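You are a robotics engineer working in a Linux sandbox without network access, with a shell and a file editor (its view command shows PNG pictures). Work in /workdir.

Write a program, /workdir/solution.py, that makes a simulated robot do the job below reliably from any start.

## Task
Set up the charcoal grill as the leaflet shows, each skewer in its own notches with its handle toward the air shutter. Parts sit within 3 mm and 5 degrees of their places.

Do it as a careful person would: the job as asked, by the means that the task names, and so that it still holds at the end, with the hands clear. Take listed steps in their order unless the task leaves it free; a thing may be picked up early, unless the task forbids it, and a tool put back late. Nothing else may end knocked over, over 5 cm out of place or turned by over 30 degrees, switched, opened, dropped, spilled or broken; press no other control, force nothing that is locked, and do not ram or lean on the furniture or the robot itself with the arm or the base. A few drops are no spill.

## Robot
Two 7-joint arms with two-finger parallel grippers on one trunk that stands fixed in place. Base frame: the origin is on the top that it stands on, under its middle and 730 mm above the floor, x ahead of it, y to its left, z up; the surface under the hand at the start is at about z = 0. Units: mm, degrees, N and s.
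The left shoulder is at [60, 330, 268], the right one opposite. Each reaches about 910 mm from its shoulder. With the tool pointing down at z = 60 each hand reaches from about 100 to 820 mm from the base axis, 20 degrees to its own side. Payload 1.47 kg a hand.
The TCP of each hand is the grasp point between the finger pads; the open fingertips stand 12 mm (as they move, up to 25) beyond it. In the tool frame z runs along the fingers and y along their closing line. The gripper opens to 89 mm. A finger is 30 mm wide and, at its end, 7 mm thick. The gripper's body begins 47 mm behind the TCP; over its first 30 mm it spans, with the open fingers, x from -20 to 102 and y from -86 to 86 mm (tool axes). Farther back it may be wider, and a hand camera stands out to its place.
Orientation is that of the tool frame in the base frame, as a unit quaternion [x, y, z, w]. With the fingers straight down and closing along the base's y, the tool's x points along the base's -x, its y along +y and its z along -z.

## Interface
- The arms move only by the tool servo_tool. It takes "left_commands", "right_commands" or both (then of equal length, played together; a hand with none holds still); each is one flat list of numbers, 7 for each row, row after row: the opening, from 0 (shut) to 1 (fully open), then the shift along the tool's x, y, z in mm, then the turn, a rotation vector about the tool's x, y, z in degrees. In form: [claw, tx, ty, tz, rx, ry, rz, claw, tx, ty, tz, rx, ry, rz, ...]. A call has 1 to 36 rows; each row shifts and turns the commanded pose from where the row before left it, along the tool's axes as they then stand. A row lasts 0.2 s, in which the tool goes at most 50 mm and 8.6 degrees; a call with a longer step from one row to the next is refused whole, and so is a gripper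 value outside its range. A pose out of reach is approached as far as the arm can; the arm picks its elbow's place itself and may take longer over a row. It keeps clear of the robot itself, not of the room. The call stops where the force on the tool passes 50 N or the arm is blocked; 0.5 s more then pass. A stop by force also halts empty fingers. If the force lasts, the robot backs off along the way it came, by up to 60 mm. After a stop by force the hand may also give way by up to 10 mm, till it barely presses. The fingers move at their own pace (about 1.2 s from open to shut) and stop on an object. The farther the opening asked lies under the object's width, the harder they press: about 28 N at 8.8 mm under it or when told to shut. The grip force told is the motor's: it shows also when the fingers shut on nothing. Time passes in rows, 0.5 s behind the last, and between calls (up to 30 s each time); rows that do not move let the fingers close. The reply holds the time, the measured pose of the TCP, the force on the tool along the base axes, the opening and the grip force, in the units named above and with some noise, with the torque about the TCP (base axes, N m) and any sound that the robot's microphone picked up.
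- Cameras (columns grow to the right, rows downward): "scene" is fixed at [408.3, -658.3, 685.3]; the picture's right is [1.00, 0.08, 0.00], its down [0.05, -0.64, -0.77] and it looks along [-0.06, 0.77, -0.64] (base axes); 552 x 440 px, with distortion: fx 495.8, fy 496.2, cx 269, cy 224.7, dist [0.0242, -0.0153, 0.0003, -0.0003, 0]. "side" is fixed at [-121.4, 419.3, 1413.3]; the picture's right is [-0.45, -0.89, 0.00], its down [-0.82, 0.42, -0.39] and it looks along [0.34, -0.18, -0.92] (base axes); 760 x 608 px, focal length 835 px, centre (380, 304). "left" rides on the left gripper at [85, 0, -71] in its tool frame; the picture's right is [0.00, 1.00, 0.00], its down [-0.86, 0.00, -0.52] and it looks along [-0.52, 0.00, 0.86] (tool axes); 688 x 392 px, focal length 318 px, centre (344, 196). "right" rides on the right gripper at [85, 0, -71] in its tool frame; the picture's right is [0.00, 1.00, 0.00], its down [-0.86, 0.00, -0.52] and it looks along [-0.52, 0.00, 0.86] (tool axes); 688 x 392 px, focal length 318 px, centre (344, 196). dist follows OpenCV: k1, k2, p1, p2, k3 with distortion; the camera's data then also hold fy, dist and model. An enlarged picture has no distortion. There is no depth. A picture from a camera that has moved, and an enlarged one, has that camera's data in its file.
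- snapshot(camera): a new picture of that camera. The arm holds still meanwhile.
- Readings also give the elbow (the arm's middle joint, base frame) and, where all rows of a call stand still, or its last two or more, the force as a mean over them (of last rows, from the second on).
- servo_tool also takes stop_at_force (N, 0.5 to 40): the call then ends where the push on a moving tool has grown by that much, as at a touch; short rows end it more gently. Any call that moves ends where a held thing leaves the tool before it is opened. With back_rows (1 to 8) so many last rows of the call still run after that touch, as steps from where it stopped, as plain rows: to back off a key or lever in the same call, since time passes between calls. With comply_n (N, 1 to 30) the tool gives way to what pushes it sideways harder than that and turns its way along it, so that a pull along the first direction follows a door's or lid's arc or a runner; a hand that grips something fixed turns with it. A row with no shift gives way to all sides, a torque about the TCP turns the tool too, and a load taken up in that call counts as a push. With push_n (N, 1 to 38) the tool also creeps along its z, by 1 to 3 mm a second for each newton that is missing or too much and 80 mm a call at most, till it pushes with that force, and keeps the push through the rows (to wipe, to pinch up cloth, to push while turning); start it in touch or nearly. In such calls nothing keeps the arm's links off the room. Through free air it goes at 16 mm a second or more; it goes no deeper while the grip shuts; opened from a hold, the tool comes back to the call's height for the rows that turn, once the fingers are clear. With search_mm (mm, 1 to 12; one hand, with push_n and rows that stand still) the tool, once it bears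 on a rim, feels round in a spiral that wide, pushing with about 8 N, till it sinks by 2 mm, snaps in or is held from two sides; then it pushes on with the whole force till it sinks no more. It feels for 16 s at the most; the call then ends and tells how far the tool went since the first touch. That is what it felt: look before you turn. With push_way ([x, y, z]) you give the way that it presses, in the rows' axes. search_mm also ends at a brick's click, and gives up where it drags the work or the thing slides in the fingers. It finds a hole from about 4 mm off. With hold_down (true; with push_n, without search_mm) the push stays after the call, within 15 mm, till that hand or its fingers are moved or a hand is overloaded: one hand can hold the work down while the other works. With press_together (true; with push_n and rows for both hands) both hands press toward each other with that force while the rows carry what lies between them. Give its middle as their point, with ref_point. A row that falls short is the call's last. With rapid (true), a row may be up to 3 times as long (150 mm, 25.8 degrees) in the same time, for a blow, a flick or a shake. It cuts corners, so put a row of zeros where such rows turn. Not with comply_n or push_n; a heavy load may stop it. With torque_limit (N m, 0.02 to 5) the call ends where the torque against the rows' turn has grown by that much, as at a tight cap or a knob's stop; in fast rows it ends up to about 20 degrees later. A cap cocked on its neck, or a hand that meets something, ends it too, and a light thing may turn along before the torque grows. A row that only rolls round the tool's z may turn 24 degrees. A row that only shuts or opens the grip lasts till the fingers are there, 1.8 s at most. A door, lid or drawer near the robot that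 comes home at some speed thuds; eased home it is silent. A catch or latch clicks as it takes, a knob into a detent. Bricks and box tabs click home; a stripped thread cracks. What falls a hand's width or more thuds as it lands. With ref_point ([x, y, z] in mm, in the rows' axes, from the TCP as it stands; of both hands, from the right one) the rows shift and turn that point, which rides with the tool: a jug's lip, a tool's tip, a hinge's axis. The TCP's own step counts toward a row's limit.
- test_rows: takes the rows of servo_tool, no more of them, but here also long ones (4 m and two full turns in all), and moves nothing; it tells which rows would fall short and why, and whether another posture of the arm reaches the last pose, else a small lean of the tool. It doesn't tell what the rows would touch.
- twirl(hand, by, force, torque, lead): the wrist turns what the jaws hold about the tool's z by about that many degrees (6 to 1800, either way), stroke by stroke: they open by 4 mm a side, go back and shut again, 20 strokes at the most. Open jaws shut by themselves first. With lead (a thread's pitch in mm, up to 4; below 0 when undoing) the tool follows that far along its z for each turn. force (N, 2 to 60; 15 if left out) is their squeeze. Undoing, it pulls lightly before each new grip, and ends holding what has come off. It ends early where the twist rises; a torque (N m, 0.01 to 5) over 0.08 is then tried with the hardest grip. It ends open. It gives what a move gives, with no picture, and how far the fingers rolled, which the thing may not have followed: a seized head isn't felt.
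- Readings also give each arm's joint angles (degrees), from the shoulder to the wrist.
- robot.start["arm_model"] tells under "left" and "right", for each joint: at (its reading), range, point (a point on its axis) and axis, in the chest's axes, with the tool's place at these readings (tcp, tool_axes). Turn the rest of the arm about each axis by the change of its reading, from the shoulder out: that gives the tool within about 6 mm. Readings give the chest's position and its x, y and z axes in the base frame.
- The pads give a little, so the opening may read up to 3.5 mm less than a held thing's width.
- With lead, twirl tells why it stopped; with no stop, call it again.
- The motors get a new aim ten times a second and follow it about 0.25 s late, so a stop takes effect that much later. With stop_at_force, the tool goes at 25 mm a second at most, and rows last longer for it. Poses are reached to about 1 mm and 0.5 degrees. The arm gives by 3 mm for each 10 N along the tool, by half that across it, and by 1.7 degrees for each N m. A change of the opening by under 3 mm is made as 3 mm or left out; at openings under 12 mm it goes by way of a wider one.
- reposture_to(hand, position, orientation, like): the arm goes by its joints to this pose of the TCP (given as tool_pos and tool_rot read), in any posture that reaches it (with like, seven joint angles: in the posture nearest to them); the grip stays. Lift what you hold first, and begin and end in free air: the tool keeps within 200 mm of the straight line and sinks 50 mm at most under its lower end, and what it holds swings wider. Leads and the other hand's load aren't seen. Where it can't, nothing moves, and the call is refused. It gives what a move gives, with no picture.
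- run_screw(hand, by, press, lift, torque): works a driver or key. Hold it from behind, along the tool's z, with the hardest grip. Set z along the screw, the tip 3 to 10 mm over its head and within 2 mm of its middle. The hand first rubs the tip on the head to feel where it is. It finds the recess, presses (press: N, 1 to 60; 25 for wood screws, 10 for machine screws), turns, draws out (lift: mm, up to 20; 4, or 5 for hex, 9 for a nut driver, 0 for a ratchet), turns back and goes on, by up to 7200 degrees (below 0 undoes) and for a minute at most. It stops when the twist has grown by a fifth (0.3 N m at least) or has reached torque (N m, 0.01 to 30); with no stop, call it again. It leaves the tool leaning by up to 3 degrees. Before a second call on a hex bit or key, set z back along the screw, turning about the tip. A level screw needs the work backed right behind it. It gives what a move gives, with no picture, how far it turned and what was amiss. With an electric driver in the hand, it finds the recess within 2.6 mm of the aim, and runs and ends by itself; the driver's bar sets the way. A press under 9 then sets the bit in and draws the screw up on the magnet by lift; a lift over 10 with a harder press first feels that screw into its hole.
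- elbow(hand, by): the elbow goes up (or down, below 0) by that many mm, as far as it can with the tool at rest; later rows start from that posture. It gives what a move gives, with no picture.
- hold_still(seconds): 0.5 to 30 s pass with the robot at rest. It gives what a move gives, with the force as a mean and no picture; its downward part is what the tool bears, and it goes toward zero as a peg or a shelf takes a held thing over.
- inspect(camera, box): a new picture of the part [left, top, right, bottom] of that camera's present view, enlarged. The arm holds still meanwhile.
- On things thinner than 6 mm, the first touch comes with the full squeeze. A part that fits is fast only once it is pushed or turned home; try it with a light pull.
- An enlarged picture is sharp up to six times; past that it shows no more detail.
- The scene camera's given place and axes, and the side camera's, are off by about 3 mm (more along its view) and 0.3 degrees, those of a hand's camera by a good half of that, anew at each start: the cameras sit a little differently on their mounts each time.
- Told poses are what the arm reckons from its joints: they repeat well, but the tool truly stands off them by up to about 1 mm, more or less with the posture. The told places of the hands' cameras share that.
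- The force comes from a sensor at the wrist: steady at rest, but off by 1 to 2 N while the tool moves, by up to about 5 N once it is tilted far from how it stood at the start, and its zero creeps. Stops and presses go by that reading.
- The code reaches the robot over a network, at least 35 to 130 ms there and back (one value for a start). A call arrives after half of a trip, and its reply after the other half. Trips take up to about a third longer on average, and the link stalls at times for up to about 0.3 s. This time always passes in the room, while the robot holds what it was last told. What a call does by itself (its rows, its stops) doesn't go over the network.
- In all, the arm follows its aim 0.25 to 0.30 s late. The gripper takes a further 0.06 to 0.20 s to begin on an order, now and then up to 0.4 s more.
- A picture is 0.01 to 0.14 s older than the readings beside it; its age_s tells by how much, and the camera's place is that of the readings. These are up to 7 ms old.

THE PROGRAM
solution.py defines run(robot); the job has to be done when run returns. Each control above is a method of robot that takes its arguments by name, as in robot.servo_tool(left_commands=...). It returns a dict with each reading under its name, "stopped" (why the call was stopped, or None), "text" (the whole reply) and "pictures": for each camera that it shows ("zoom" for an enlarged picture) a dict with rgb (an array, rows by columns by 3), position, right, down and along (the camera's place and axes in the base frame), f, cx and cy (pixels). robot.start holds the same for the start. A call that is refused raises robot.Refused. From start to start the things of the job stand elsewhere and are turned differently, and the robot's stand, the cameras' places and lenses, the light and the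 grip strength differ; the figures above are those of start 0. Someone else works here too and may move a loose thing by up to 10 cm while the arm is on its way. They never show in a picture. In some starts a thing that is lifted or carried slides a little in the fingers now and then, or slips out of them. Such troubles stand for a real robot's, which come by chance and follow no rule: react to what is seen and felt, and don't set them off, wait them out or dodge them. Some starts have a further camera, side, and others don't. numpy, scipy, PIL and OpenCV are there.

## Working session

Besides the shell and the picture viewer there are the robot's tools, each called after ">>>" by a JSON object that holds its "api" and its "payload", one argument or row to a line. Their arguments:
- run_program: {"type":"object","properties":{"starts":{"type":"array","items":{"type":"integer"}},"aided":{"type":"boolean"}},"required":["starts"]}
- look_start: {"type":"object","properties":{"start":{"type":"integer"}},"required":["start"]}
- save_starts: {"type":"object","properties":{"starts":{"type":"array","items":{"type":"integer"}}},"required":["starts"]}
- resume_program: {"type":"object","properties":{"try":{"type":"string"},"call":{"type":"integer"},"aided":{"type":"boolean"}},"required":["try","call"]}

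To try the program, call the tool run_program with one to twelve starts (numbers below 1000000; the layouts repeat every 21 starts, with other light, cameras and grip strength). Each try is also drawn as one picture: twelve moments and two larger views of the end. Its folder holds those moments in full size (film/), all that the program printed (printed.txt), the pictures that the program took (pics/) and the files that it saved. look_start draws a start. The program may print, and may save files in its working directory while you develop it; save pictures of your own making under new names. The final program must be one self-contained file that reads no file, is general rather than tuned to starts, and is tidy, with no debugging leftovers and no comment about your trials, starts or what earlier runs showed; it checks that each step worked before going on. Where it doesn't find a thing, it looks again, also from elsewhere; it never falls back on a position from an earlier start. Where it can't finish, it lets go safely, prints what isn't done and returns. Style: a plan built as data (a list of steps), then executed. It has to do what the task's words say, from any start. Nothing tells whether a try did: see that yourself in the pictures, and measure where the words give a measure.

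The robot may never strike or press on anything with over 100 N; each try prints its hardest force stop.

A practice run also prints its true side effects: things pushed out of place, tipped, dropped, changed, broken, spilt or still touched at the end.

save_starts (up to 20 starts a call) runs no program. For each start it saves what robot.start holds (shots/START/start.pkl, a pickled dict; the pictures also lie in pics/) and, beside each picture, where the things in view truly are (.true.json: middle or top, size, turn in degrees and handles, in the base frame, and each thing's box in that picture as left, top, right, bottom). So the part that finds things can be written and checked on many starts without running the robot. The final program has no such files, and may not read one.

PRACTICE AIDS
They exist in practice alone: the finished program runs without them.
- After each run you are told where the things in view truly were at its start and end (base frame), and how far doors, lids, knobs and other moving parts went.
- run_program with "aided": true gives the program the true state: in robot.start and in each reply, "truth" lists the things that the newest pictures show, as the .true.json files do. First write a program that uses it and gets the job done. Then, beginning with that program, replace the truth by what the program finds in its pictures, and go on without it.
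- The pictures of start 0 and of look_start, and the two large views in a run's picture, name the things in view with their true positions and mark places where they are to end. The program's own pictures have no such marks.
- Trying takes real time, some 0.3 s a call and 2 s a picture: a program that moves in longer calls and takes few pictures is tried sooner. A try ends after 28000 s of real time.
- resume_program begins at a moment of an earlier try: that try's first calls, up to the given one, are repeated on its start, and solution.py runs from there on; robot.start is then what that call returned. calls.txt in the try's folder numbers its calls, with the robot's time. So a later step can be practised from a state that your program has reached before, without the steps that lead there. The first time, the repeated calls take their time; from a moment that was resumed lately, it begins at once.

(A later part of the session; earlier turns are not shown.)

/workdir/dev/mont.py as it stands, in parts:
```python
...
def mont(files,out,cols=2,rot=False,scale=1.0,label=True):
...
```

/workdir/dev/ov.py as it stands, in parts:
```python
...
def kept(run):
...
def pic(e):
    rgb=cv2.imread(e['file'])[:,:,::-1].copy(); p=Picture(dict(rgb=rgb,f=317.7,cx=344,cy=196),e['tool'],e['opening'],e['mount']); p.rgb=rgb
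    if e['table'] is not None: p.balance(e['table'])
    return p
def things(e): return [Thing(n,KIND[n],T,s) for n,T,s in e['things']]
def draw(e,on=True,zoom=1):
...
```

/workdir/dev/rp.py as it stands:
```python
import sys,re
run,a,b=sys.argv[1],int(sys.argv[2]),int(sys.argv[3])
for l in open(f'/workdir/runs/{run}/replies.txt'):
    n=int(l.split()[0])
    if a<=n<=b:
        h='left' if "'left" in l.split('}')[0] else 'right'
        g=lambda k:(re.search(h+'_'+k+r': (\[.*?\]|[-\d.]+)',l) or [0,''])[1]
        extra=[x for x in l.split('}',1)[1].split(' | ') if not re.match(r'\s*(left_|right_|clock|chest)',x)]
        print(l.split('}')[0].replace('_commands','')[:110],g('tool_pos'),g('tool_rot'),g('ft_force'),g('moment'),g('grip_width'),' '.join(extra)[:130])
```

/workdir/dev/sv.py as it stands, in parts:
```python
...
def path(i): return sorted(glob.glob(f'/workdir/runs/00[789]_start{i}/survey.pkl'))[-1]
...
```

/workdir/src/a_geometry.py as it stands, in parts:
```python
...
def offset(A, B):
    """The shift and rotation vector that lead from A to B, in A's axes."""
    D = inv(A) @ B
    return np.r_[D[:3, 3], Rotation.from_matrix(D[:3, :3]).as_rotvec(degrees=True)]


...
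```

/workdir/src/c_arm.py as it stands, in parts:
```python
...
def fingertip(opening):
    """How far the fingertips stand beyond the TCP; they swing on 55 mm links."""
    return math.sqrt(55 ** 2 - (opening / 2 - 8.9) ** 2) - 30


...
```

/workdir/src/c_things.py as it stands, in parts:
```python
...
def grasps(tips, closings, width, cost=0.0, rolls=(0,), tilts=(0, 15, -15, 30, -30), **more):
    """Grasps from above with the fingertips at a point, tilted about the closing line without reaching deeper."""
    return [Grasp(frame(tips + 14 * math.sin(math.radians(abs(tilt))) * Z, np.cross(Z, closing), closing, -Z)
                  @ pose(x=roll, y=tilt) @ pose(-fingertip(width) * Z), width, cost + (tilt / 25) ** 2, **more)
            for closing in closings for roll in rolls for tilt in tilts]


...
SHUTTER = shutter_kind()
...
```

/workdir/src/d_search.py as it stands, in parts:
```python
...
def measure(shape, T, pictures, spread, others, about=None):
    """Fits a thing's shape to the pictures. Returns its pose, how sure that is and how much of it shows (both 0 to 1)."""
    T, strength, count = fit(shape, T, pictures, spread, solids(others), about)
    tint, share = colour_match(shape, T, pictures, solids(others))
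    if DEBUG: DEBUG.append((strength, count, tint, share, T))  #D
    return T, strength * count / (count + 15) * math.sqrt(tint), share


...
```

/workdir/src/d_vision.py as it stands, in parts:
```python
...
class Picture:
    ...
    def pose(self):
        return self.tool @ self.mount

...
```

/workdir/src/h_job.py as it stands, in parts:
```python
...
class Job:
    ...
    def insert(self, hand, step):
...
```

```bash
cd /workdir; cat src/d_vision.py | sed -n 1,190p
```

```text
# ---------------------------------------------------------------- pictures

class Picture:
    """A hand camera's picture, with the tool's pose and what of the gripper is in the way."""

    def __init__(self, shot, tool, opening, mount):
        rgb = shot['rgb'].astype(np.float32)
        self.tool, self.mount = tool, mount
        self.fingers = finger_boxes(opening) + [0, 0, 0, 2, 2, 2, 0]
        self.f, self.centre = shot['f'], np.array([shot['cx'], shot['cy']]) - 0.5
        self.size = np.array(rgb.shape[1::-1])
        tone = cv2.GaussianBlur(np.sqrt(255 * rgb), (0, 0), 0.7)
        self.tone = 2 * tone - tone.mean(-1, keepdims=True)
        logs = np.log(cv2.GaussianBlur(rgb, (0, 0), 0.7) + 4)
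        self.colour = np.dstack([logs.mean(-1), logs[..., 0] - logs[..., 1], logs[..., 1] - logs[..., 2]])

    def balance(self, table):
        """Makes the colours relative to the table's, whose brightness follows the camera's exposure."""
        self.colour -= table
        some = self.colour[::4, ::4].reshape(-1, 3)
        some = some[(np.abs(some) < [0.6, 0.035, 0.035]).all(1), 0]
        self.colour[..., 0] -= np.percentile(np.r_[some, np.zeros(500)], 60)

    @property
    def pose(self):
        return self.tool @ self.mount

    def pixels(self, points):
        """Where points of the base frame fall in the picture, and how far ahead of the camera they are."""
        local = apply(inv(self.pose), points)
        depth = np.maximum(local[..., 2], 1)
        return local[..., :2] / depth[..., None] * self.f + self.centre, depth

    def on_level(self, pixels, z):
        """The x and y at which the sight lines through the pixels reach a height."""
        rays = np.c_[(pixels - self.centre) / self.f, np.ones(len(pixels))] @ self.pose[:3, :3].T
        return self.pose[:2, 3] + rays[:, :2] * (z - self.pose[2, 3]) / np.minimum(rays[:, 2:], -0.01)

    @cached_property
    def edge_pixels(self):
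        """The pixels on edges, with the edges' directions and strengths."""
        dx, dy = (cv2.Sobel(self.tone, -1, *order) / 4 for order in ((1, 0), (0, 1)))
        xx, yy, xy = ((a * b).sum(-1) for a, b in ((dx, dx), (dy, dy), (dx, dy)))
        slope, turn = np.sqrt(xx + yy), np.arctan2(2 * xy, xx - yy) / 2
        pixels, normals = np.dstack(np.meshgrid(*map(np.arange, self.size))), np.dstack([np.cos(turn), np.sin(turn)])
        crest = (slope > 8) & (slope >= sample(slope, pixels + normals)) & (slope > sample(slope, pixels - normals))
        return pixels[crest], normals[crest][:, ::-1] * [1, -1], (slope[crest] - 5) / (slope[crest] + 15)

    def overlooks(self, point):
        """Whether a point is in the picture, near and seen steeply enough for judging what is there."""
        sight = self.pose[:3, 3] - point
        return self.sees(point[None])[0] and norm(sight) < 650 and sight[2] > 0.7 * norm(sight)

    def sees(self, points, screens=()):
        """Which of the points are in the picture, hidden neither by the fingers nor by the screens (poses and boxes)."""
        pixels, depth = self.pixels(points)
        seen = (depth > 25) & (pixels > 3).all(1) & (pixels < self.size - 4).all(1)
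        for T, boxes in [(self.tool, self.fingers), *screens]:
            back = inv(T)
            seen[seen] = ~hidden_by(boxes, apply(back, points[seen]), apply(back, self.pose[:3, 3]))
        return seen


def sample(image, pixels):
    pixels = pixels.astype(np.float32)
    return cv2.remap(image, pixels[..., 0], pixels[..., 1], cv2.INTER_LINEAR, borderMode=cv2.BORDER_REPLICATE)


class Traces:
    """What a picture shows across each visible edge sample of a shape, up to reach mm to either side."""

    def __init__(self, picture, shape, T, screens, reach, most=2000, across=None):
        eye = picture.pose[:3, 3]
        points, sides, shows = shape.outline(apply(inv(T), eye))
        points, sides, along = apply(T, points), sides @ T[:3, :3].T, shape.edges[:, 3:6] @ T[:3, :3].T
        shows &= np.abs((unit(points - eye) * along).sum(1)) < 0.97
        if across is not None:
            shows &= np.abs(along @ across) < 0.8
        shows[shows] = picture.sees(points[shows], screens)
        self.index = np.flatnonzero(shows)[::1 + shows.sum() // most]
        self.points, self.sides = points[self.index], sides[self.index]
        self.slack = 0.05 * shape.edges[self.index, 12]         # rounded outlines are less exact
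        if len(self.index) == 0:
            return
        pixels = picture.pixels(self.points)[0]
        tangents = unit(picture.pixels(self.points + 0.1 * along[self.index])[0] - pixels)
        normals = tangents[:, ::-1] * [1, -1]
        gain = ((picture.pixels(self.points + 0.1 * self.sides)[0] - pixels) * normals).sum(1) * 10
        normals *= np.sign(gain)[:, None]
        self.pixels, self.normals, self.step = pixels, normals, 0.5 / np.abs(gain)      # mm per half pixel
        self.half = int(reach / np.median(self.step)) + 4
        steps = np.arange(-self.half - 3, self.half + 4) / 2
        lines = pixels[:, None] + steps[:, None] * normals[:, None]
        back, middle, ahead = (sample(picture.tone, lines + shift * tangents[:, None]) for shift in (-1.5, 0, 1.5))
        tone, drift = (back + middle + ahead) / 3, (ahead - back) / 3
        slope, slant = norm(tone[:, 4:] - tone[:, :-4], axis=-1), norm(drift[:, 4:] + drift[:, 2:-2] + drift[:, :-4], axis=-1)
        before, here, after = slope[:, :-2], slope[:, 1:-1], slope[:, 2:]
        inside = likeness(sample(picture.colour, lines[:, :-6]), shape.colours[self.index, None])
        square = np.sqrt(np.maximum(here ** 2 - 0.8 * slant[:, 1:-1] ** 2, 0))      # an edge that runs another way does not count
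        strength = np.maximum(square - 3, 0) / (here + 10) * (0.3 + 0.7 * inside)
        self.peaks = np.where((here >= before) & (here > after), strength, 0)
        fine = (before - after) / (2 * np.minimum(before - 2 * here + after, -1e-6))
        self.offsets = (np.arange(-self.half, self.half + 1) + np.clip(fine, -0.5, 0.5)) * self.step[:, None]

    def rates(self, about):
        """How far each sample moves outward, in mm, for each mm and degree that the shape moves in the frame about."""
        sides = self.sides @ about[:3, :3]
        return np.c_[sides, np.radians(np.cross(apply(inv(about), self.points), sides))]

    def support(self, shifts, tolerance):
        """For each column of shifts (mm), the sum of the edge strengths found that near to the samples."""
        ramp = np.arange(self.peaks.shape[1]) * (self.step / (tolerance + 3 * self.step))[:, None]
        field = np.maximum(np.maximum.accumulate(self.peaks + ramp, 1) - ramp,
                           np.maximum.accumulate((self.peaks - ramp)[:, ::-1], 1)[:, ::-1] + ramp)
        columns = np.clip(shifts / self.step[:, None] + (self.half + 0.5), 0, 2 * self.half).astype(int)
        return np.take_along_axis(field, columns, 1).sum(0)

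    def nearest(self, tolerance):
        """For each sample, how far out the best edge near it lies, how strong that is, and its weight in a fit."""
        width = (tolerance + self.slack + 2 * self.step)[:, None]
        votes = self.peaks / (1 + (self.offsets / width) ** 2) ** 2
        rows, best = np.arange(len(votes)), votes.argmax(1)
        return self.offsets[rows, best], votes[rows, best], votes[rows, best] / (1 + (4 * self.step) ** 2)


def fit(shape, T, pictures, spread, screens=(), about=None):
    """Moves a shape from T onto its edges in the pictures. spread holds the likely error in the frame about.

    Returns the pose, the strength of its edges all round (0 to 1) and how many edge samples were in view."""
    about = pose(T[:3, 3]) if about is None else about
    spread, moved, random = np.array(spread, float), np.zeros(6), np.random.default_rng(0)
    levers = np.median(norm(np.cross(apply(inv(about) @ T, shape.edges[:, :3])[:, None], np.eye(3)), axis=-1), 0)
    doubt = max(*spread[:3], *np.radians(spread[3:]) * levers)

    def placed():
        return about @ nudge(moved) @ inv(about) @ T

    def traces(reach, most):
        found = [Traces(p, shape, placed(), screens, reach, most) for p in pictures]
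        return [t for t in found if len(t.index)]

    for scale in (1.0, 0.3) if doubt > 2.5 else (1.0,):
        found = traces(3 * doubt * scale, 60 + 400 // len(pictures))
        count, best = sum(len(t.index) for t in found), np.zeros(6)
        for share in (scale, scale / 2, scale / 4) if count else ():
            tries = best + np.vstack([np.zeros(6), random.normal(size=(700, 6)) * spread * share])
            score = sum(t.support(t.rates(about) @ tries.T, doubt * share) for t in found) / count
            best = tries[np.argmax(score - 0.003 * (((moved + tries) / spread) ** 2).sum(1))]
        moved += best
    for tolerance in (1.0, 0.6, 0.4, 0.4):
        found = traces(2.0, 2000)
        if not found:
            return T, 0.0, 0
        rates = np.vstack([t.rates(about) for t in found])
        errors, votes, weights = np.hstack([t.nearest(tolerance) for t in found])
        normal = rates.T @ (weights[:, None] * rates) + np.diag(spread ** -2)
        moved += np.linalg.solve(normal, rates.T @ (weights * errors) - moved / spread ** 2)
    sectors = shape.sectors[np.concatenate([t.index for t in found])]
    counts = np.bincount(sectors)
    strengths = np.bincount(sectors, votes) / np.maximum(counts, 1)
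    return placed(), math.exp(np.average(np.log(strengths + 0.02), weights=counts / (counts + 8))), len(votes)


def slid(shape, T, pictures, screens, reach):
    """Slides a shape lengthwise, by up to reach mm, to where the edges across it fit best."""
    way = T[:3, np.ptp(shape.points, axis=0).argmax()]
    shifts = np.arange(-reach, reach + 0.1, 0.5)
    found = [Traces(p, shape, T, screens, reach, across=way) for p in pictures]
    score = sum(t.support(np.outer(t.sides @ way, shifts), 0.7) for t in found if len(t.index)) + 1e-3
    return pose(way * shifts[np.argmax(score * (1 - 0.1 * np.abs(shifts) / reach))]) @ T


def colour_match(shape, T, pictures, screens):
    """How well the shape's faces have their colours in the pictures (0 to 1), and the most of them that one shows.

    Those that look up count most, as the others lie in shade or mirror the table."""
    points, weights = apply(T, shape.faces), 0.2 + shape.facing(apply(inv(T), T[:3, 3] + 2000 * Z))
    total, weight, most = 0, 0.2, 0
    for picture in pictures:
        facing = shape.facing(apply(inv(T), picture.pose[:3, 3]))
        seen = np.flatnonzero(facing)[picture.sees(points[facing], screens)]
        if len(seen):
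            colours = sample(picture.colour, picture.pixels(points[seen])[0][None])[0]
            total, weight = total + weights[seen] @ likeness(colours, shape.face_colours[seen]), weight + weights[seen].sum()
            most = max(most, len(seen) / facing.sum())
    return total / weight, most
```

```bash
cd /workdir; cat dev/ov.py; ls runs/031_start11/pics | head -40; python3 dev/rp.py 031_start11 121 142 | cut -c1-330
```

```text
from lib import *
import glob
KIND={n:k for n,k,_ in SCENE}
def kept(run):
    f=open(f'/workdir/runs/{run}/kept.pkl','rb'); out=[]
    while True:
        try: out.append(pickle.load(f))
        except EOFError: break
    files=sorted(x for x in glob.glob(f'/workdir/runs/{run}/pics/*.png') if not x.split('/')[-1].startswith('000'))
    files.sort(key=lambda x:int(x.split('/')[-1].split('_')[0]))
    for e,x in zip(out,files): e['file']=x
    for e in out:
        if e['table'] is None: e['table'],e['mount']=next(((o['table'],o['mount']) for o in out if o['hand']==e['hand'] and o['table'] is not None),(None,CAMERA))
    return out
def pic(e):
    rgb=cv2.imread(e['file'])[:,:,::-1].copy(); p=Picture(dict(rgb=rgb,f=317.7,cx=344,cy=196),e['tool'],e['opening'],e['mount']); p.rgb=rgb
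    if e['table'] is not None: p.balance(e['table'])
    return p
def things(e): return [Thing(n,KIND[n],T,s) for n,T,s in e['things']]
def draw(e,on=True,zoom=1):
    p=pic(e); th=things(e); im=(255*(p.rgb[:,:,::-1]/255.)**.7).astype(np.uint8)
    if zoom!=1: im=cv2.resize(im,None,fx=zoom,fy=zoom,interpolation=cv2.INTER_CUBIC)
    for t in th if on else ():
        tr=Traces(p,t.kind.shape,t.pose,solids(o for o in th if o is not t),2)
        if not len(tr.index): continue
        _,v,w=tr.nearest(.4); P=(tr.pixels+.5)*zoom-.5
        for a,n,vv in zip(P,tr.normals,v):
            tt=n[::-1]*[1,-1]*1.2; cv2.line(im,tuple(((a-tt)*16).astype(int)),tuple(((a+tt)*16).astype(int)),(0,255,0) if vv>.2 else (0,0,255),1,cv2.LINE_AA,4)
    cv2.putText(im,str(e['call']),(3,14),0,.5,(0,0,255),1); return im
if __name__=='__main__':
    ims=[]
    for a in sys.argv[1:]:
        if '_' in a: K=kept(a)
        else: ims.append(draw(min(K,key=lambda e:abs(e['call']-int(a.rstrip('n')))),not a.endswith('n')))
    mont(ims,'v/a.png',2)
113_left.json
113_left.png
116_left.json
116_left.png
120_left.json
120_left.png
125_left.json
125_left.png
137_left.json
137_left.png
149_right.json
149_right.png
153_right.json
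153_right.png
167_right.json
167_right.png
171_right.json
171_right.png
191_left.json
191_left.png
195_left.json
195_left.png
199_left.json
199_left.png
204_left.json
204_left.png
207_left.json
207_left.png
210_left.json
210_left.png
215_left.json
215_left.png
219_left.json
219_left.png
228_left.json
228_left.png
233_left.json
233_left.png
242_left.json
242_left.png
122 servo_tool {'right': (10, [0.93, -0.15, -0.06, 3.83, 0.0, 0.14, 0.01]), 'stop_at_force': 5 [310.3, -19.6, 305.4] [0.774, 0.492, 0.334, -0.216] [-0.7, -0.2, -0.2] [0.04, -0.09, -0.06] 82.7 right joints allow a turn about the tool's z of: [240.0, -200.0]
123 servo_tool {'right': (1, [0.0, 0.0, 0.0, 0.0, 0.0, 0.0, 0.0]) [310.4, -19.7, 305.2] [0.774, 0.491, 0.338, -0.216] [1.1, -1.2, 1.5] [0.05, -0.04, -0.02] 64.0 right joints allow a turn about the tool's z of: [240.0, -200.0]
124 hold_still {'seconds': 0.5 [310.4, -19.7, 305.3] [0.773, 0.491, 0.339, -0.216] [1.4, -1.9, 1.8] [0.06, -0.14, 0.01] 64.0 
125 hold_still {'seconds': 0.5 [310.4, -19.7, 305.3] [0.773, 0.491, 0.338, -0.216] [1.4, -1.6, 1.9] [0.02, -0.2, -0.06] 64.0 
126 servo_tool {'left': (1, [0.38, 0.0, 0.0, 0.0, 0.0, 0.0, 0.0]) [327.2, 15.4, 295.9] [0.617, 0.396, -0.573, 0.366] [-0.1, 0.1, 0.6] [0.06, -0.08, -0.01] 33.5 left joints allow a turn about the tool's z of: [210.0, -130.0]
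127 servo_tool {'left': (9, [0.38, -0.0, -0.0, -10.0, 0.0, 0.0, 0.0]) [364.8, 96.7, 302.4] [0.618, 0.395, -0.574, 0.364] [-0.1, -0.4, 0.5] [0.04, -0.08, -0.04] 33.5 left joints allow a turn about the tool's z of: [210.0, -130.0]
128 servo_tool {'left': (1, [1.0, 0.0, 0.0, 0.0, 0.0, 0.0, 0.0]) [365.0, 96.9, 302.3] [0.618, 0.395, -0.574, 0.364] [-0.2, -0.2, 0.6] [0.05, -0.08, -0.01] 88.9 left joints allow a turn about the tool's z of: [210.0, -130.0]
129 reposture_to {'hand': 'left' [439.6, 590.1, 280.6] [0.608, 0.702, -0.217, 0.301] [-0.6, 0.1, 0.3] [0.0, -0.09, 0.04] 88.9 
130 reposture_to {'hand': 'left' [-97.1, 910.3, 355.3] [0.283, 0.959, 0.0, 0.001] [-0.3, -0.2, 0.2] [0.03, -0.04, 0.0] 88.9 
131 reposture_to {'hand': 'right' [306.1, 116.6, 291.3] [0.918, 0.336, 0.18, -0.11] [-0.1, -0.1, -1.2] [0.01, -0.02, 0.0] 64.0 
132 reposture_to {'hand': 'right' [350.1, 240.2, 253.2] [0.933, 0.019, 0.359, -0.004] [-0.7, -0.3, -1.4] [0.02, -0.07, 0.01] 64.0 
133 hold_still {'seconds': 0.7 [350.0, 239.8, 253.3] [0.933, 0.02, 0.358, -0.005] [-0.6, -0.2, -1.3] [0.02, -0.06, 0.01] 64.0 
135 servo_tool {'right': (19, [0.0, -3.35, 0.03, 3.4, 0.0, 0.33, 0.01]), 'stop_at_force': 8 [345.9, 239.5, 162.9] [0.912, 0.017, 0.409, -0.008] [-0.6, -0.1, -1.3] [0.0, -0.03, 0.0] 64.0 right joints allow a turn about the tool's z of: [60.0, -290.0]
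136 hold_still {'seconds': 0.7 [345.9, 239.6, 163.1] [0.912, 0.017, 0.409, -0.008] [-0.7, -0.1, -1.2] [-0.01, -0.04, 0.0] 64.0 
138 servo_tool {'right': (2, [0.0, -4.32, 0.51, -0.68, -0.01, -0.01, -0.07]), 'stop_at_force': 8 [339.0, 238.1, 157.8] [0.912, 0.017, 0.409, -0.008] [-0.6, -0.2, -1.2] [0.02, -0.03, 0.01] 64.0 right joints allow a turn about the tool's z of: [60.0, -290.0]
139 servo_tool {'right': (20, [0.0, -0.88, -0.01, 0.8, -0.0, -0.0, -0.01]), 'stop_at_force': 4 [338.9, 238.5, 156.0] [0.912, 0.018, 0.409, -0.008] [-0.5, -0.1, 0.5] [-0.06, -0.04, 0.0] 64.0 right joints allow a turn about the tool's z of: [60.0, -290.0] stopped in row 5 (right hand): the force on the tool changed by as
140 servo_tool {'right': (19, [0.0, -0.85, 0.01, 0.78, -0.0, -0.0, -0.0]), 'stop_at_force': 4 [338.9, 238.5, 155.9] [0.912, 0.018, 0.409, -0.008] [-0.6, -0.1, 0.7] [-0.05, -0.07, 0.01] 64.0 right joints allow a turn about the tool's z of: [60.0, -290.0] stopped in row 4 (right hand): the force on the tool changed by as
141 servo_tool {'right': (3, [0.0, 0.0, 0.0, 0.0, 0.0, 0.0, 0.0]), 'push_n': 4, 'search_mm': 3, 'push_way': [- [344.5, 241.0, 127.9] [0.912, 0.015, 0.409, -0.018] [1.0, 0.2, -0.3] [-0.02, -0.06, 0.07] 64.0 right joints allow a turn about the tool's z of: [60.0, -290.0] the right tool went since the first touch: [5.6, 2.6, -28.0]
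142 servo_tool {'right': (1, [0.86, 0.0, 0.0, 0.0, 0.0, 0.0, 0.0]) [343.6, 241.7, 128.9] [0.912, 0.015, 0.409, -0.018] [-0.6, -0.1, 0.1] [0.0, -0.06, 0.01] 76.4 right joints allow a turn about the tool's z of: [60.0, -290.0]
```

```bash
cd /workdir; cat > /tmp/z.py <<'E'
import sys; sys.path.insert(0,'/workdir/dev')
from ov import *
K=kept('031_start11')
ims=[]
for c in (134,237):
    e=min(K,key=lambda e:abs(e['call']-c))
    for on in (False,True):
        im=draw(e,on,2); ims.append(im[200:784,350:1030])
mont(ims,'v/a.png',2)
E
dev/py /tmp/z.py
```

```text
(no output)
```

View /workdir/v/a.png

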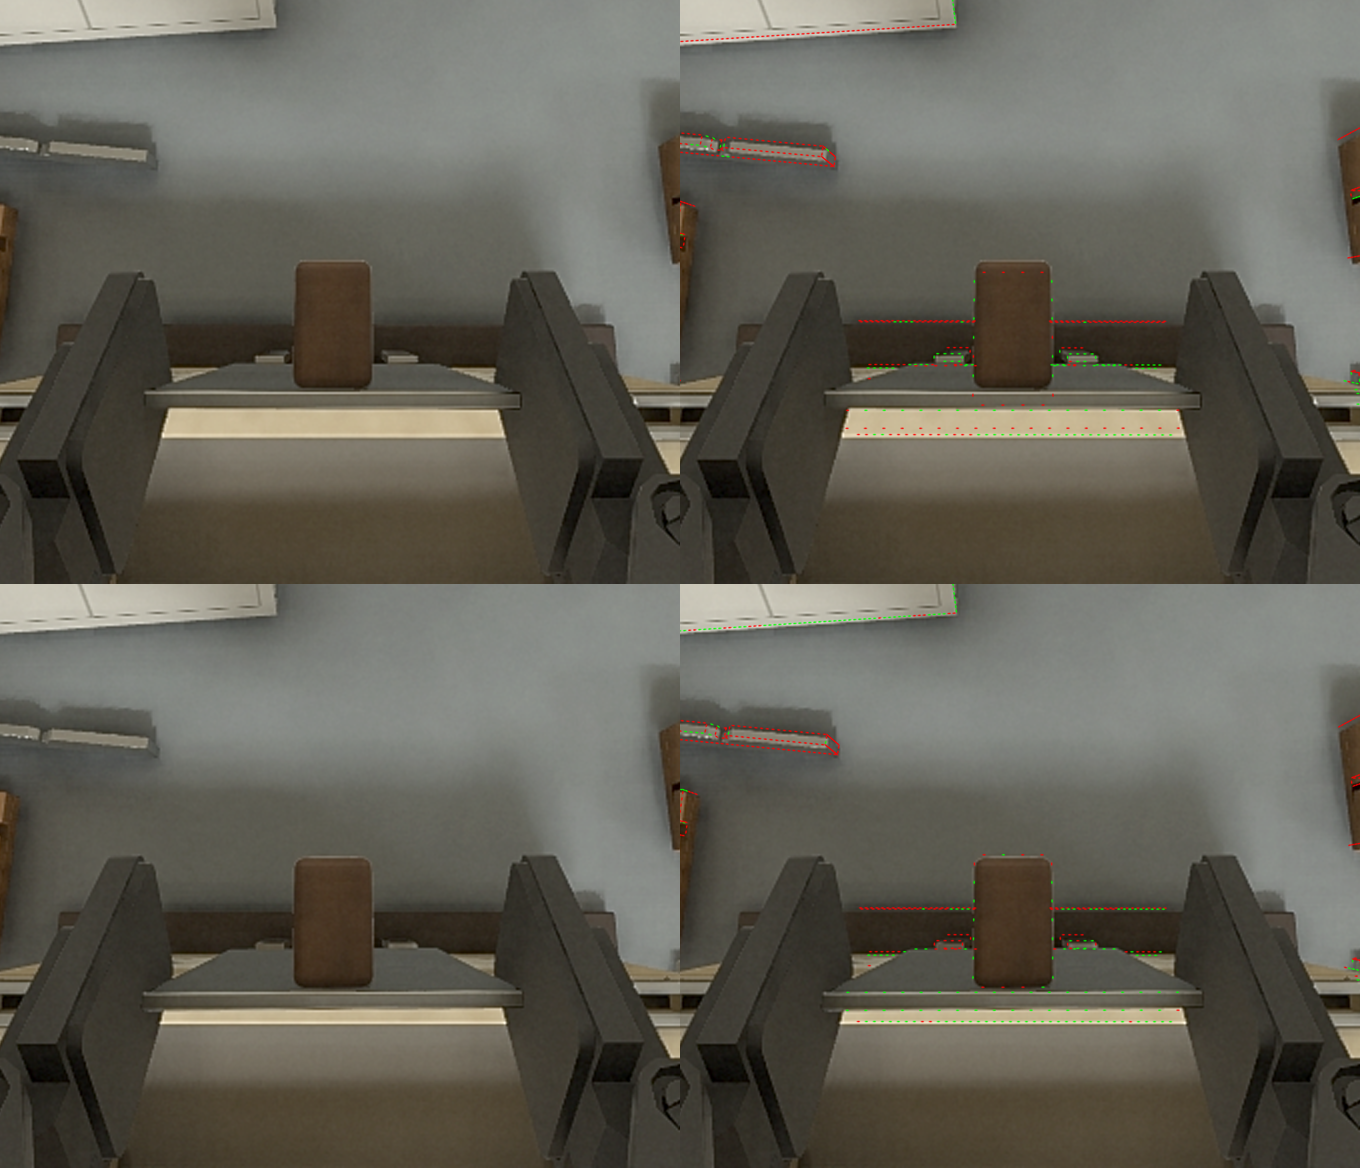

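```bash
cd /workdir; sed -n 190,200p src/d_vision.py; sed -n 1,30p src/d_search.py; cat > /tmp/z.py <<'E'
import sys; sys.path.insert(0,'/workdir/dev')
from ov import *
K=kept('031_start11')
ims=[]
g=SHUTTER.grasps[0]
for c in (134,137):
    e=min(K,key=lambda e:abs(e['call']-c)); p=pic(e); th=things(e); t=th[-1]
    pads=e['tool']@pose((fingertip(64)-8)*Z)
    for spread in ((1.5,.3,1.5,.3,2.2,.3),(3,.3,3,.3,6,.3),(3,1,3,1,6,1),(5,.3,5,.3,7.5,.3)):
        T,s,_=measure(SHUTTER.shape,e['tool']@inv(g.tool),[p],spread,th[:-1],pads)
        print(c,spread,offset(g.tool,inv(T)@e['tool']),round(s,3),'foot',(inv(th[0].pose)@T)[:3,3])
        if spread[0]==1.5 or spread==(3,1,3,1,6,1):
            e2=dict(e); e2['things']=e['things'][:-1]+[(t.name,T,False)]
            ims.append(draw(e2,True,3)[650:1050,650:1400])
mont(ims,'v/a.png',2)
E
dev/py /tmp/z.py
```

```text
class Chart:
    """What some pictures show of a region besides the known things, as maps from above at any height."""

    CELL, WAYS = 4, 12

    def __init__(self, pictures, low, high, known=()):
        self.pictures, self.known, self.low = pictures, known, np.array(low, float)
        xs, ys = (np.arange(a, b, self.CELL) for a, b in zip(low, high))
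        self.grid = np.stack(np.meshgrid(xs, ys, [0.0], indexing='ij'), -1)[:, :, 0]
        self.seen, self.maps = {}, {}

    def weights(self, z):
        """How much each picture counts in each cell at this height."""
        if z not in self.seen:
            coarse = self.grid[1::3, 1::3] + z * Z
            screens = solids(thing for thing in self.known if thing.kind.tall)
            self.seen[z] = [p.sees(coarse.reshape(-1, 3), screens).reshape(coarse.shape[:2]) for p in self.pictures]
        seen = np.array([cv2.resize(np.float32(s), self.grid.shape[1::-1]) for s in self.seen[z]])
        return zip(self.pictures, seen / (seen.sum(0) + 0.4))

    @cached_property
    def strange_edges(self):
        """For each picture, the edge pixels that belong to none of the known things."""
        strange = {}
        for picture in self.pictures:
            mask = np.zeros(picture.size, np.uint8)
            for thing in self.known:
                points, _, shows = thing.kind.shape.outline(apply(inv(thing.pose), picture.pose[:3, 3]))
134 (1.5, 0.3, 1.5, 0.3, 2.2, 0.3) [-2.    0.01 -2.12  0.01  1.36 -0.01] 0.144 foot [ -0.1  -77.47 159.39]
134 (3, 0.3, 3, 0.3, 6, 0.3) [-2.53  0.02 -1.92  0.01  6.49 -0.  ] 0.185 foot [ -0.11 -69.44 160.29]
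134 (3, 1, 3, 1, 6, 1) [-2.52  0.06 -1.93  0.04  6.48 -0.03] 0.186 foot [ -0.07 -69.44 160.27]
134 (5, 0.3, 5, 0.3, 7.5, 0.3) [-2.13  0.02 -2.38  0.    6.51 -0.  ] 0.188 foot [ -0.11 -69.35 159.68]
137 (1.5, 0.3, 1.5, 0.3, 2.2, 0.3) [-1.99  0.01 -2.1   0.01  1.46 -0.01] 0.172 foot [  1.05 -84.78  69.83]
137 (3, 0.3, 3, 0.3, 6, 0.3) [-2.54  0.02 -1.87  0.01  6.48 -0.01] 0.23 foot [  1.06 -76.87  69.89]
137 (3, 1, 3, 1, 6, 1) [-2.53  0.06 -1.87  0.04  6.48 -0.04] 0.23 foot [  1.09 -76.87  69.89]
137 (5, 0.3, 5, 0.3, 7.5, 0.3) [-2.25  0.02 -2.2   0.01  6.49 -0.01] 0.231 foot [  1.06 -76.86  69.45]
```

View /workdir/v/a.png

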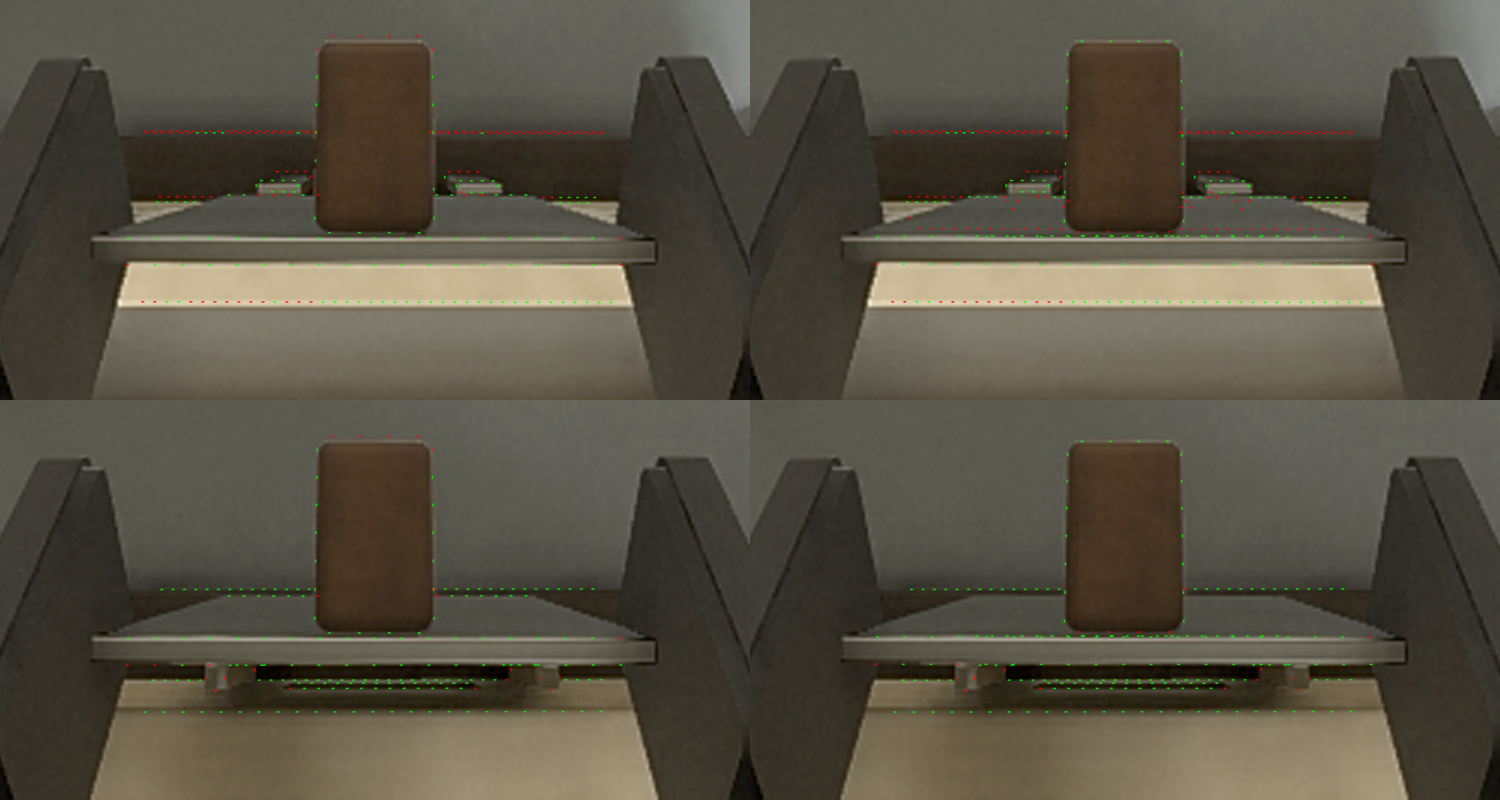

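```bash
cd /workdir; cat > /tmp/g.py <<'E'
import glob,re
import numpy as np
for f in sorted(glob.glob('runs/*/log.txt')):
    if int(f.split('/')[1][:3])<14: continue
    name=''
    for l in open(f):
        m=re.search(r'choose (.*?) (left|right) (\d+)',l)
        if m: name=m.group(1)+' g'+m.group(3)
        m=re.search(r'^\[(\d+).*in hand \[(.*?)\] (.*)',l)
        if m:
            v=np.array(m.group(2).split(),float)
            if len(v)==6: v=v[[0,2,4]]
            if abs(v[2])>1.5 or np.hypot(v[0],v[1])>2.2: print(f.split('/')[1],m.group(1),name,v,m.group(3)[:40])
E
python3 /tmp/g.py; sed -n '/^def measure/,/^def /p' src/d_search.py src/d_vision.py; sed -n '/^def wobble/,/^def /p' src/d_search.py
```

```text
016_start11 125 air shutter g0 [-1.91 -1.72  2.33] 0.14 [-2.08  0.02 -1.87 -0.03  6.81  0.0
016_start11 206 air shutter g0 [ 1.86  2.11 -0.63] 0.04 [ 3.44 -0.    6.1   0.    1.62 -0. 
016_start16 86 air shutter g2 [-0.17 -0.14  2.46] 0.14 [-1.71 -0.01 -1.18 -0.    1.82  0. 
016_start16 191 charcoal stick g5 [-1.28  2.74 -2.57] 0.13 [-0.98  0.06  1.89  0.   -2.78  0.0
030_start12 134 air shutter g1 [-0.69 -0.03  2.46] 0.18 0.25 [0.5 0.  1.2]
030_start9 239 air shutter g1 [-0.17  0.35  2.23] 0.19 0.25 [-0.2  0.  -1. ]
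030_start9 292 grate g7 [-2.07 -5.77 -0.05] 0.25 0.25 [-0.2 -0.5 -5.6]
030_start9 295 grate g7 [ 0.94 -3.29 -3.29] 0.18 0.27 [-0.4 -0.5 -5.4]
031_start11 134 air shutter g1 [-2.71 -1.48  6.32] 0.16 0.19 [-0.6 -0.2 -1.3]
031_start11 137 air shutter g1 [-2.71 -1.47  6.32] 0.2 0.23 [-0.7 -0.1 -1.2]
def measure(shape, T, pictures, spread, others, about=None):
    """Fits a thing's shape to the pictures. Returns its pose, how sure that is and how much of it shows (both 0 to 1)."""
    T, strength, count = fit(shape, T, pictures, spread, solids(others), about)
    tint, share = colour_match(shape, T, pictures, solids(others))
    if DEBUG: DEBUG.append((strength, count, tint, share, T))  #D
    return T, strength * count / (count + 15) * math.sqrt(tint), share


def wobble(kind, rest, fallen):
def wobble(kind, rest, fallen):
    """How far a thing that lies about as rest may be tilted about x and y, degrees. A round one is never taken to roll."""
    loose = np.degrees(3 / np.abs(apply(rest, kind.shape.points)[:, 1::-1]).max(0))
    return np.where(fallen & (np.array(kind.wobble) > 0.05), np.maximum(loose, kind.wobble), kind.wobble)


def find(kind, pictures, low, high, others, supports=(), fallen=False):
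```

```bash
cd /workdir; cat > /tmp/g.py <<'E'
import glob,re
for f in sorted(glob.glob('runs/*/log.txt')):
    if int(f.split('/')[1][:3])<12: continue
    name=''
    for l in open(f):
        m=re.search(r'choose (.*?) (left|right) (\d+)',l)
        if m: name=m.group(1)+' g'+m.group(3)
        if name.startswith('air') and re.search(r'in hand|lowered|felt|PLACED|TROUBLE',l): print(f.split('/')[1],name[-3:],l.strip()[:110])
E
python3 /tmp/g.py
```

```text
013_start0  g1 [89 182s] in hand [-0.02  0.03 -0.49 -0.02 -1.5   0.02] 0.22 [-0.35  0.03  0.01 -0.01 -0.35  0.01] 0.24 [-0.2 
013_start0  g1 [95 190s] in hand [-0.14  0.05 -0.57 -0.08 -1.24  0.07] 0.38 [-0.1   0.05 -0.6  -0.08 -1.23  0.07] 0.39 [ 0.3 
013_start0  g1 [96 193s] TROUBLE the left arm was stopped: stopped in row 12 (left hand): the force on the tool changed by as
013_start0  g0 [113 225s] TROUBLE no hand can get at the air shutter or at its place
013_start0  g0 [122 240s] TROUBLE no hand can get at the air shutter or at its place
013_start0  g0 [131 254s] TROUBLE no hand can get at the air shutter or at its place
013_start0  g0 [140 269s] TROUBLE no hand can get at the air shutter or at its place
013_start0  g0 [149 284s] TROUBLE no hand can get at the air shutter or at its place
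013_start0  g0 [158 298s] TROUBLE no hand can get at the air shutter or at its place
013_start0  g0 [167 313s] TROUBLE no hand can get at the air shutter or at its place
013_start3  g1 [79 163s] in hand [ 0.37 -0.03  0.37  0.   -0.13 -0.  ] 0.2 [ 0.59 -0.02  0.13  0.01 -0.57 -0.01] 0.22 [-0.8 -
013_start3  g1 [85 172s] in hand [ 0.24 -0.03  0.57  0.04  0.8  -0.03] 0.27 [ 0.4  -0.03  0.25  0.04 -0.57 -0.04] 0.35 [-2.1 
013_start3  g1 [88 178s] in hand [ 0.33 -0.03  0.36  0.07 -0.59 -0.06] 0.34 [ 0.22 -0.03  0.47  0.06 -0.61 -0.06] 0.34 [-2.  
013_start3  g1 [91 185s] lowered [-0.07  0.28 -1.46  0.3  -0.04  0.07] [-1.7 -0.7 -0.4] [ 0.05 -0.3  -0.07]
013_start3  g1 [104 208s] PLACED air shutter into its guides [-0.28 -0.71 -0.59  0.86 -0.06 -0.02] 0.2 1.0
016_start0  g1 [91 186s] in hand [-0.17  0.01 -0.21 -0.    0.18  0.  ] 0.26 [-0.19  0.01 -0.08  0.    0.24  0.  ] 0.33 [-0.1 
016_start0  g1 [98 197s] in hand [-0.18  0.03 -0.01 -0.01  0.5   0.01] 0.37 [-0.08  0.03 -0.26 -0.01 -1.17  0.01] 0.41 [ 0.3 
016_start0  g1 [101 203s] in hand [-0.08  0.04 -0.28 -0.01 -1.12  0.01] 0.4 [-0.08  0.04 -0.27 -0.01 -1.16  0.01] 0.4 [ 0.3  
016_start0  g1 [107 212s] lowered [-0.85 -0.04 -1.65 -0.2   0.17  0.37] [ 0.4  0.  -1.2] [-0.02 -0.02 -0.04]
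016_start0  g1 [122 241s] PLACED air shutter into its guides [-0.12 -0.3  -0.24  0.53 -0.01  0.22] 0.19 1.0
016_start11  g0 [79 172s] in hand [-0.46  0.01 -0.55 -0.    0.36  0.  ] 0.2 [-0.4   0.01 -0.6  -0.01  0.75  0.01] 0.21 [ 0.  -
016_start11  g0 [88 193s] lowered [-0.09  1.32  0.34  0.24  0.1  -0.14] [-0.5 -0.1  1.6] [-0.01 -0.01 -0.01]
016_start11  g0 [119 250s] in hand [ 0.26  0.03  0.22 -0.02 -0.01  0.02] 0.11 [ 2.25  0.02  4.77 -0.   12.23  0.  ] 0.1 [-0.2 
016_start11  g0 [125 260s] in hand [-1.91  0.02 -1.72 -0.02  2.33  0.02] 0.14 [-2.08  0.02 -1.87 -0.03  6.81  0.03] 0.17 [-0.6
016_start11  g0 [126 263s] TROUBLE the right arm falls short
016_start11  g0 [134 281s] lowered [-0.37  5.3   1.26  0.13  0.06 -0.07] [ 0.3 -0.2  0.6] [ 0.02 -0.01 -0.01]
016_start11  g0 [135 282s] lowered [-0.37  5.27  1.36  0.13  0.06 -0.07] [-0.1 -0.3  0.6] [ 0.06  0.02 -0.02]
016_start11  g0 [163 322s] in hand [ 0.47  0.02  0.4  -0.02  0.02  0.02] 0.17 [ 1.04  0.02 -0.06 -0.02 -0.01  0.02] 0.17 [ 0.3
016_start11  g0 [169 331s] in hand [-0.53  0.02 -1.2  -0.03 -1.1   0.03] 0.16 [-0.97  0.02 -1.19 -0.03  7.5   0.03] 0.19 [-0.3
016_start11  g0 [170 334s] TROUBLE the right arm falls short
016_start11  g0 [180 354s] lowered [-0.72  1.7   0.33  0.15 -0.04 -0.12] [ 0.5 -0.1 -0.1] [0.01 0.1  0.  ]
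016_start11  g0 [206 394s] in hand [ 1.86  0.    2.11  0.   -0.63 -0.  ] 0.04 [ 3.44 -0.    6.1   0.    1.62 -0.  ] 0.08 [ 0.3
016_start11  g0 [209 399s] TROUBLE the air shutter slipped out of the fingers
016_start11  g0 [238 446s] in hand [-0.26  0.01 -0.61 -0.01 -0.1   0.01] 0.26 [ 0.38  0.02 -1.31 -0.02  0.01  0.02] 0.23 [-0.2
016_start11  g0 [250 471s] lowered [0.13 1.81 0.36 0.14 0.15 0.17] [-0.2 -0.6  1.3] [ 0.   -0.11 -0.01]
016_start11  g0 [278 519s] in hand [ 0.43  0.    0.54 -0.02  0.03  0.01] 0.26 [ 1.56  0.   -0.64 -0.   -6.35  0.  ] 0.09 [ 0.1
016_start11  g0 [288 539s] lowered [ 0.35  0.67  0.51 -0.08 -0.21  0.09] [ 0.3 -0.5  2.1] [ 0.08  0.06 -0.01]
016_start11  g0 [313 584s] in hand [ 0.58 -0.    0.62 -0.02 -0.    0.01] 0.25 [ 0.8  -0.    0.46 -0.02 -0.    0.01] 0.25 [ 0.1
016_start11  g0 [319 596s] TROUBLE the air shutter slipped out of the fingers
016_start11  g0 [346 640s] in hand [-0.05  0.   -0.05 -0.01  0.1   0.01] 0.25 [-0.38  0.    0.37 -0.    0.93  0.  ] 0.28 [ 0.4
016_start11  g0 [347 642s] TROUBLE the air shutter slipped out of the fingers
016_start12  g0 [81 168s] in hand [0.45 0.07 0.82 0.   0.41 0.06] 0.24 [0.44 0.07 0.89 0.01 0.45 0.06] 0.24 [-0.6  0.4 -1.7]
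016_start12  g0 [93 193s] lowered [ 0.61  0.84 -0.37  0.08  0.15  0.19] [0.8 0.  0.6] [-0.07  0.08  0.02]
016_start12  g1 [130 259s] in hand [ 0.05  0.01 -0.27 -0.   -0.46  0.  ] 0.21 [-0.15  0.01  0.09  0.    2.61 -0.  ] 0.13 [ 0.7
016_start12  g1 [137 272s] in hand [ 0.17  0.03 -0.25 -0.01 -0.63  0.01] 0.28 [ 0.51  0.02 -0.54 -0.01 -0.63  0.01] 0.27 [0.5 
016_start12  g1 [140 278s] in hand [ 0.26  0.04 -0.16 -0.02 -0.7   0.02] 0.27 [ 0.31  0.04 -0.2  -0.02 -0.7   0.02] 0.27 [0.5 
016_start12  g1 [145 283s] lowered [-0.35  0.54 16.78  0.11  0.03 -0.14] [-0.3  1.5  2.5] [-0.22  0.06  0.02]
016_start12  g1 [146 284s] lowered [-0.45  0.64 16.88  0.11  0.03 -0.14] [0.  1.6 3.2] [-0.21  0.07 -0.01]
016_start12  g1 [147 291s] felt [ 1.15  0.78 -5.75  1.9  -0.89  0.92] [0.8 0.7 1.9] [-0.28  0.03  0.04]
016_start12  g1 [157 305s] PLACED air shutter into its guides [ 0.02 -0.84 -0.23  0.6   0.03  0.01] 0.16 1.0
016_start16  g2 [75 156s] in hand [ 0.08 -0.01 -0.05 -0.    0.37  0.  ] 0.29 [ 0.4  -0.01 -0.44  0.    0.44 -0.  ] 0.16 [ 0.3 
016_start16  g2 [83 168s] in hand [-0.02 -0.01 -0.34 -0.    0.6   0.  ] 0.25 [ 0.55 -0.01 -0.97  0.    0.73 -0.  ] 0.25 [-0.2 
016_start16  g2 [86 174s] in hand [-0.17 -0.01 -0.14  0.    2.46  0.  ] 0.14 [-1.71 -0.01 -1.18 -0.    1.82  0.  ] 0.08 [ 0.1 
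016_start16  g2 [91 179s] lowered [-0.1   0.29 19.68  0.09  0.2  -0.09] [ 0.1 -0.9  0.4] [ 0.18 -0.03 -0.06]
016_start16  g2 [92 180s] lowered [-0.1   0.29 19.68  0.09  0.2  -0.09] [ 0.  -0.9  0.9] [ 0.22 -0.03 -0.07]
016_start16  g2 [93 187s] felt [-0.81  2.04 -3.62  0.67 -0.1   0.5 ] [-0.4 -1.5  0.8] [ 0.1  -0.07 -0.08]
016_start16  g2 [105 203s] PLACED air shutter into its guides [ 0.17 -0.73 -0.8   0.7  -0.04 -0.35] 0.2 1.0
030_start11  g0 [78 158s] in hand [ 0.26  0.1  -0.39] 0.24 0.24 [-0.4 -0.3 -1.1]
030_start11  g0 [83 166s] TROUBLE the air shutter slipped out of the fingers
030_start11  g0 [112 215s] in hand [1.19 0.33 0.2 ] 0.2 0.21 [ 0.1 -0.2 -1.3]
030_start11  g0 [149 290s] TROUBLE the air shutter has been moved
030_start11  g0 [179 344s] TROUBLE the air shutter has been moved
030_start11  g0 [209 394s] TROUBLE the air shutter has been moved
030_start11  g0 [239 450s] TROUBLE the air shutter has been moved
030_start11 g12 [263 494s] TROUBLE the air shutter has been moved
030_start11 g12 [280 520s] TROUBLE the air shutter has been moved
030_start11  g0 [309 572s] TROUBLE the air shutter has been moved
030_start11  g0 [340 631s] TROUBLE the air shutter has been moved
030_start12  g0 [80 159s] in hand [-0.25 -0.04  0.14] 0.26 0.26 [-0.5  0.4 -1.7]
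030_start12  g1 [128 247s] in hand [-0.42 -0.63  0.44] 0.22 0.26 [ 0.7  0.4 -0.2]
030_start12  g1 [134 259s] in hand [-0.69 -0.03  2.46] 0.18 0.25 [0.5 0.  1.2]
030_start12  g1 [137 265s] in hand [-0.44 -0.18  0.96] 0.31 0.32 [0.5 0.1 1.3]
030_start12  g1 [143 271s] lowered [-0.    0.24 16.59  0.03  0.15  0.1 ] [-0.3 -0.3  1.1] [-0.41  0.12  0.06]
030_start12  g1 [144 272s] lowered [-0.15  0.13 16.29 -0.05  0.37 -0.01] [0.7 0.  1.4] [-0.37  0.05  0.08]
030_start12  g1 [145 287s] felt [ 0.67 -3.91 -7.31  0.17  0.24 -0.48] [1.2 0.4 3. ] [-0.32  0.    0.05]
030_start12  g1 [154 299s] PLACED air shutter into its guides [ 0.31 -0.37  0.06  0.77  0.13  0.18] 0.15 1.0
030_start9  g1 [157 305s] in hand [-0.1  -0.31 -0.22] 0.35 0.35 [-0.4 -0.3 -1.6]
030_start9  g1 [160 310s] TROUBLE the air shutter slipped out of the fingers
030_start9  g2 [196 374s] in hand [0.41 0.35 0.02] 0.06 0.19 [-0.4 -0.4 -1.6]
030_start9  g2 [196 374s] TROUBLE the air shutter has slid in the fingers
030_start9  g1 [232 442s] in hand [ 0.1  -0.11  0.21] 0.18 0.23 [ 0.1  0.  -1.1]
030_start9  g1 [239 453s] in hand [-0.17  0.35  2.23] 0.19 0.25 [-0.2  0.  -1. ]
030_start9  g1 [242 459s] in hand [-0.01  0.19  1.06] 0.21 0.27 [-0.3  0.3 -1.1]
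030_start9  g1 [248 466s] lowered [ 1.05  0.39 17.6   0.16 -0.32  0.08] [-0.5  0.2 -1.2] [-0.01 -0.02  0.04]
030_start9  g1 [249 469s] lowered [-0.24  0.11 -0.9   0.19  0.31 -0.31] [ 0.2  2.3 -0.9] [ 0.11 -0.07  0.1 ]
030_start9  g1 [265 496s] PLACED air shutter into its guides [-0.26  0.65 -0.22  1.21 -0.06 -0.02] 0.14 1.0
031_start11  g1 [107 208s] in hand [-0.54  0.45  0.34] 0.4 0.41 [ 0.  -0.3 -0.8]
031_start11  g1 [134 254s] in hand [-2.71 -1.48  6.32] 0.16 0.19 [-0.6 -0.2 -1.3]
031_start11  g1 [137 260s] in hand [-2.71 -1.47  6.32] 0.2 0.23 [-0.7 -0.1 -1.2]
031_start11  g1 [139 263s] lowered [ 0.26  0.26 20.44 -0.02 -0.07  0.03] [-0.5 -0.1  0.5] [-0.06 -0.04  0.  ]
031_start11  g1 [140 265s] lowered [ 0.26  0.26 20.34 -0.02 -0.07  0.03] [-0.6 -0.1  0.7] [-0.05 -0.07  0.01]
031_start11  g1 [141 273s] felt [ 4.5  -5.48 -7.63 -0.04 -1.25  0.19] [ 1.   0.2 -0.3] [-0.02 -0.06  0.07]
031_start11  g1 [158 304s] PLACED air shutter into its guides [ 2.16 -6.31  2.16 83.48 -0.15  0.01] 0.24 1.0
031_start11  g1 [166 322s] PLACED air shutter into its guides [ 1.95 -6.23  2.25 83.82 -0.19  0.14] 0.24 1.0
031_start11  g0 [188 364s] in hand [ 0.38  0.52 -0.14] 0.34 0.35 [-0.4 -0.3 -0.9]
031_start11  g0 [232 441s] in hand [-0.1  -0.31  0.06] 0.11 0.11 [ 0.   0.1 -1.9]
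031_start11  g0 [237 449s] in hand [-0.22 -0.44  0.11] 0.16 0.2 [-0.5  0.2 -1.5]
031_start11  g0 [240 455s] in hand [-0.17 -0.41  0.01] 0.16 0.19 [-0.4  0.2 -1.4]
031_start11  g0 [246 464s] lowered [-0.07 -0.52 -1.12  0.16 -0.31  0.56] [-0.4  0.1 -1.5] [-0.04 -0.02 -0.03]
031_start11  g0 [262 492s] PLACED air shutter into its guides [-0.15 -0.41  0.05  0.9  -0.12 -0.06] 0.18 1.0
```

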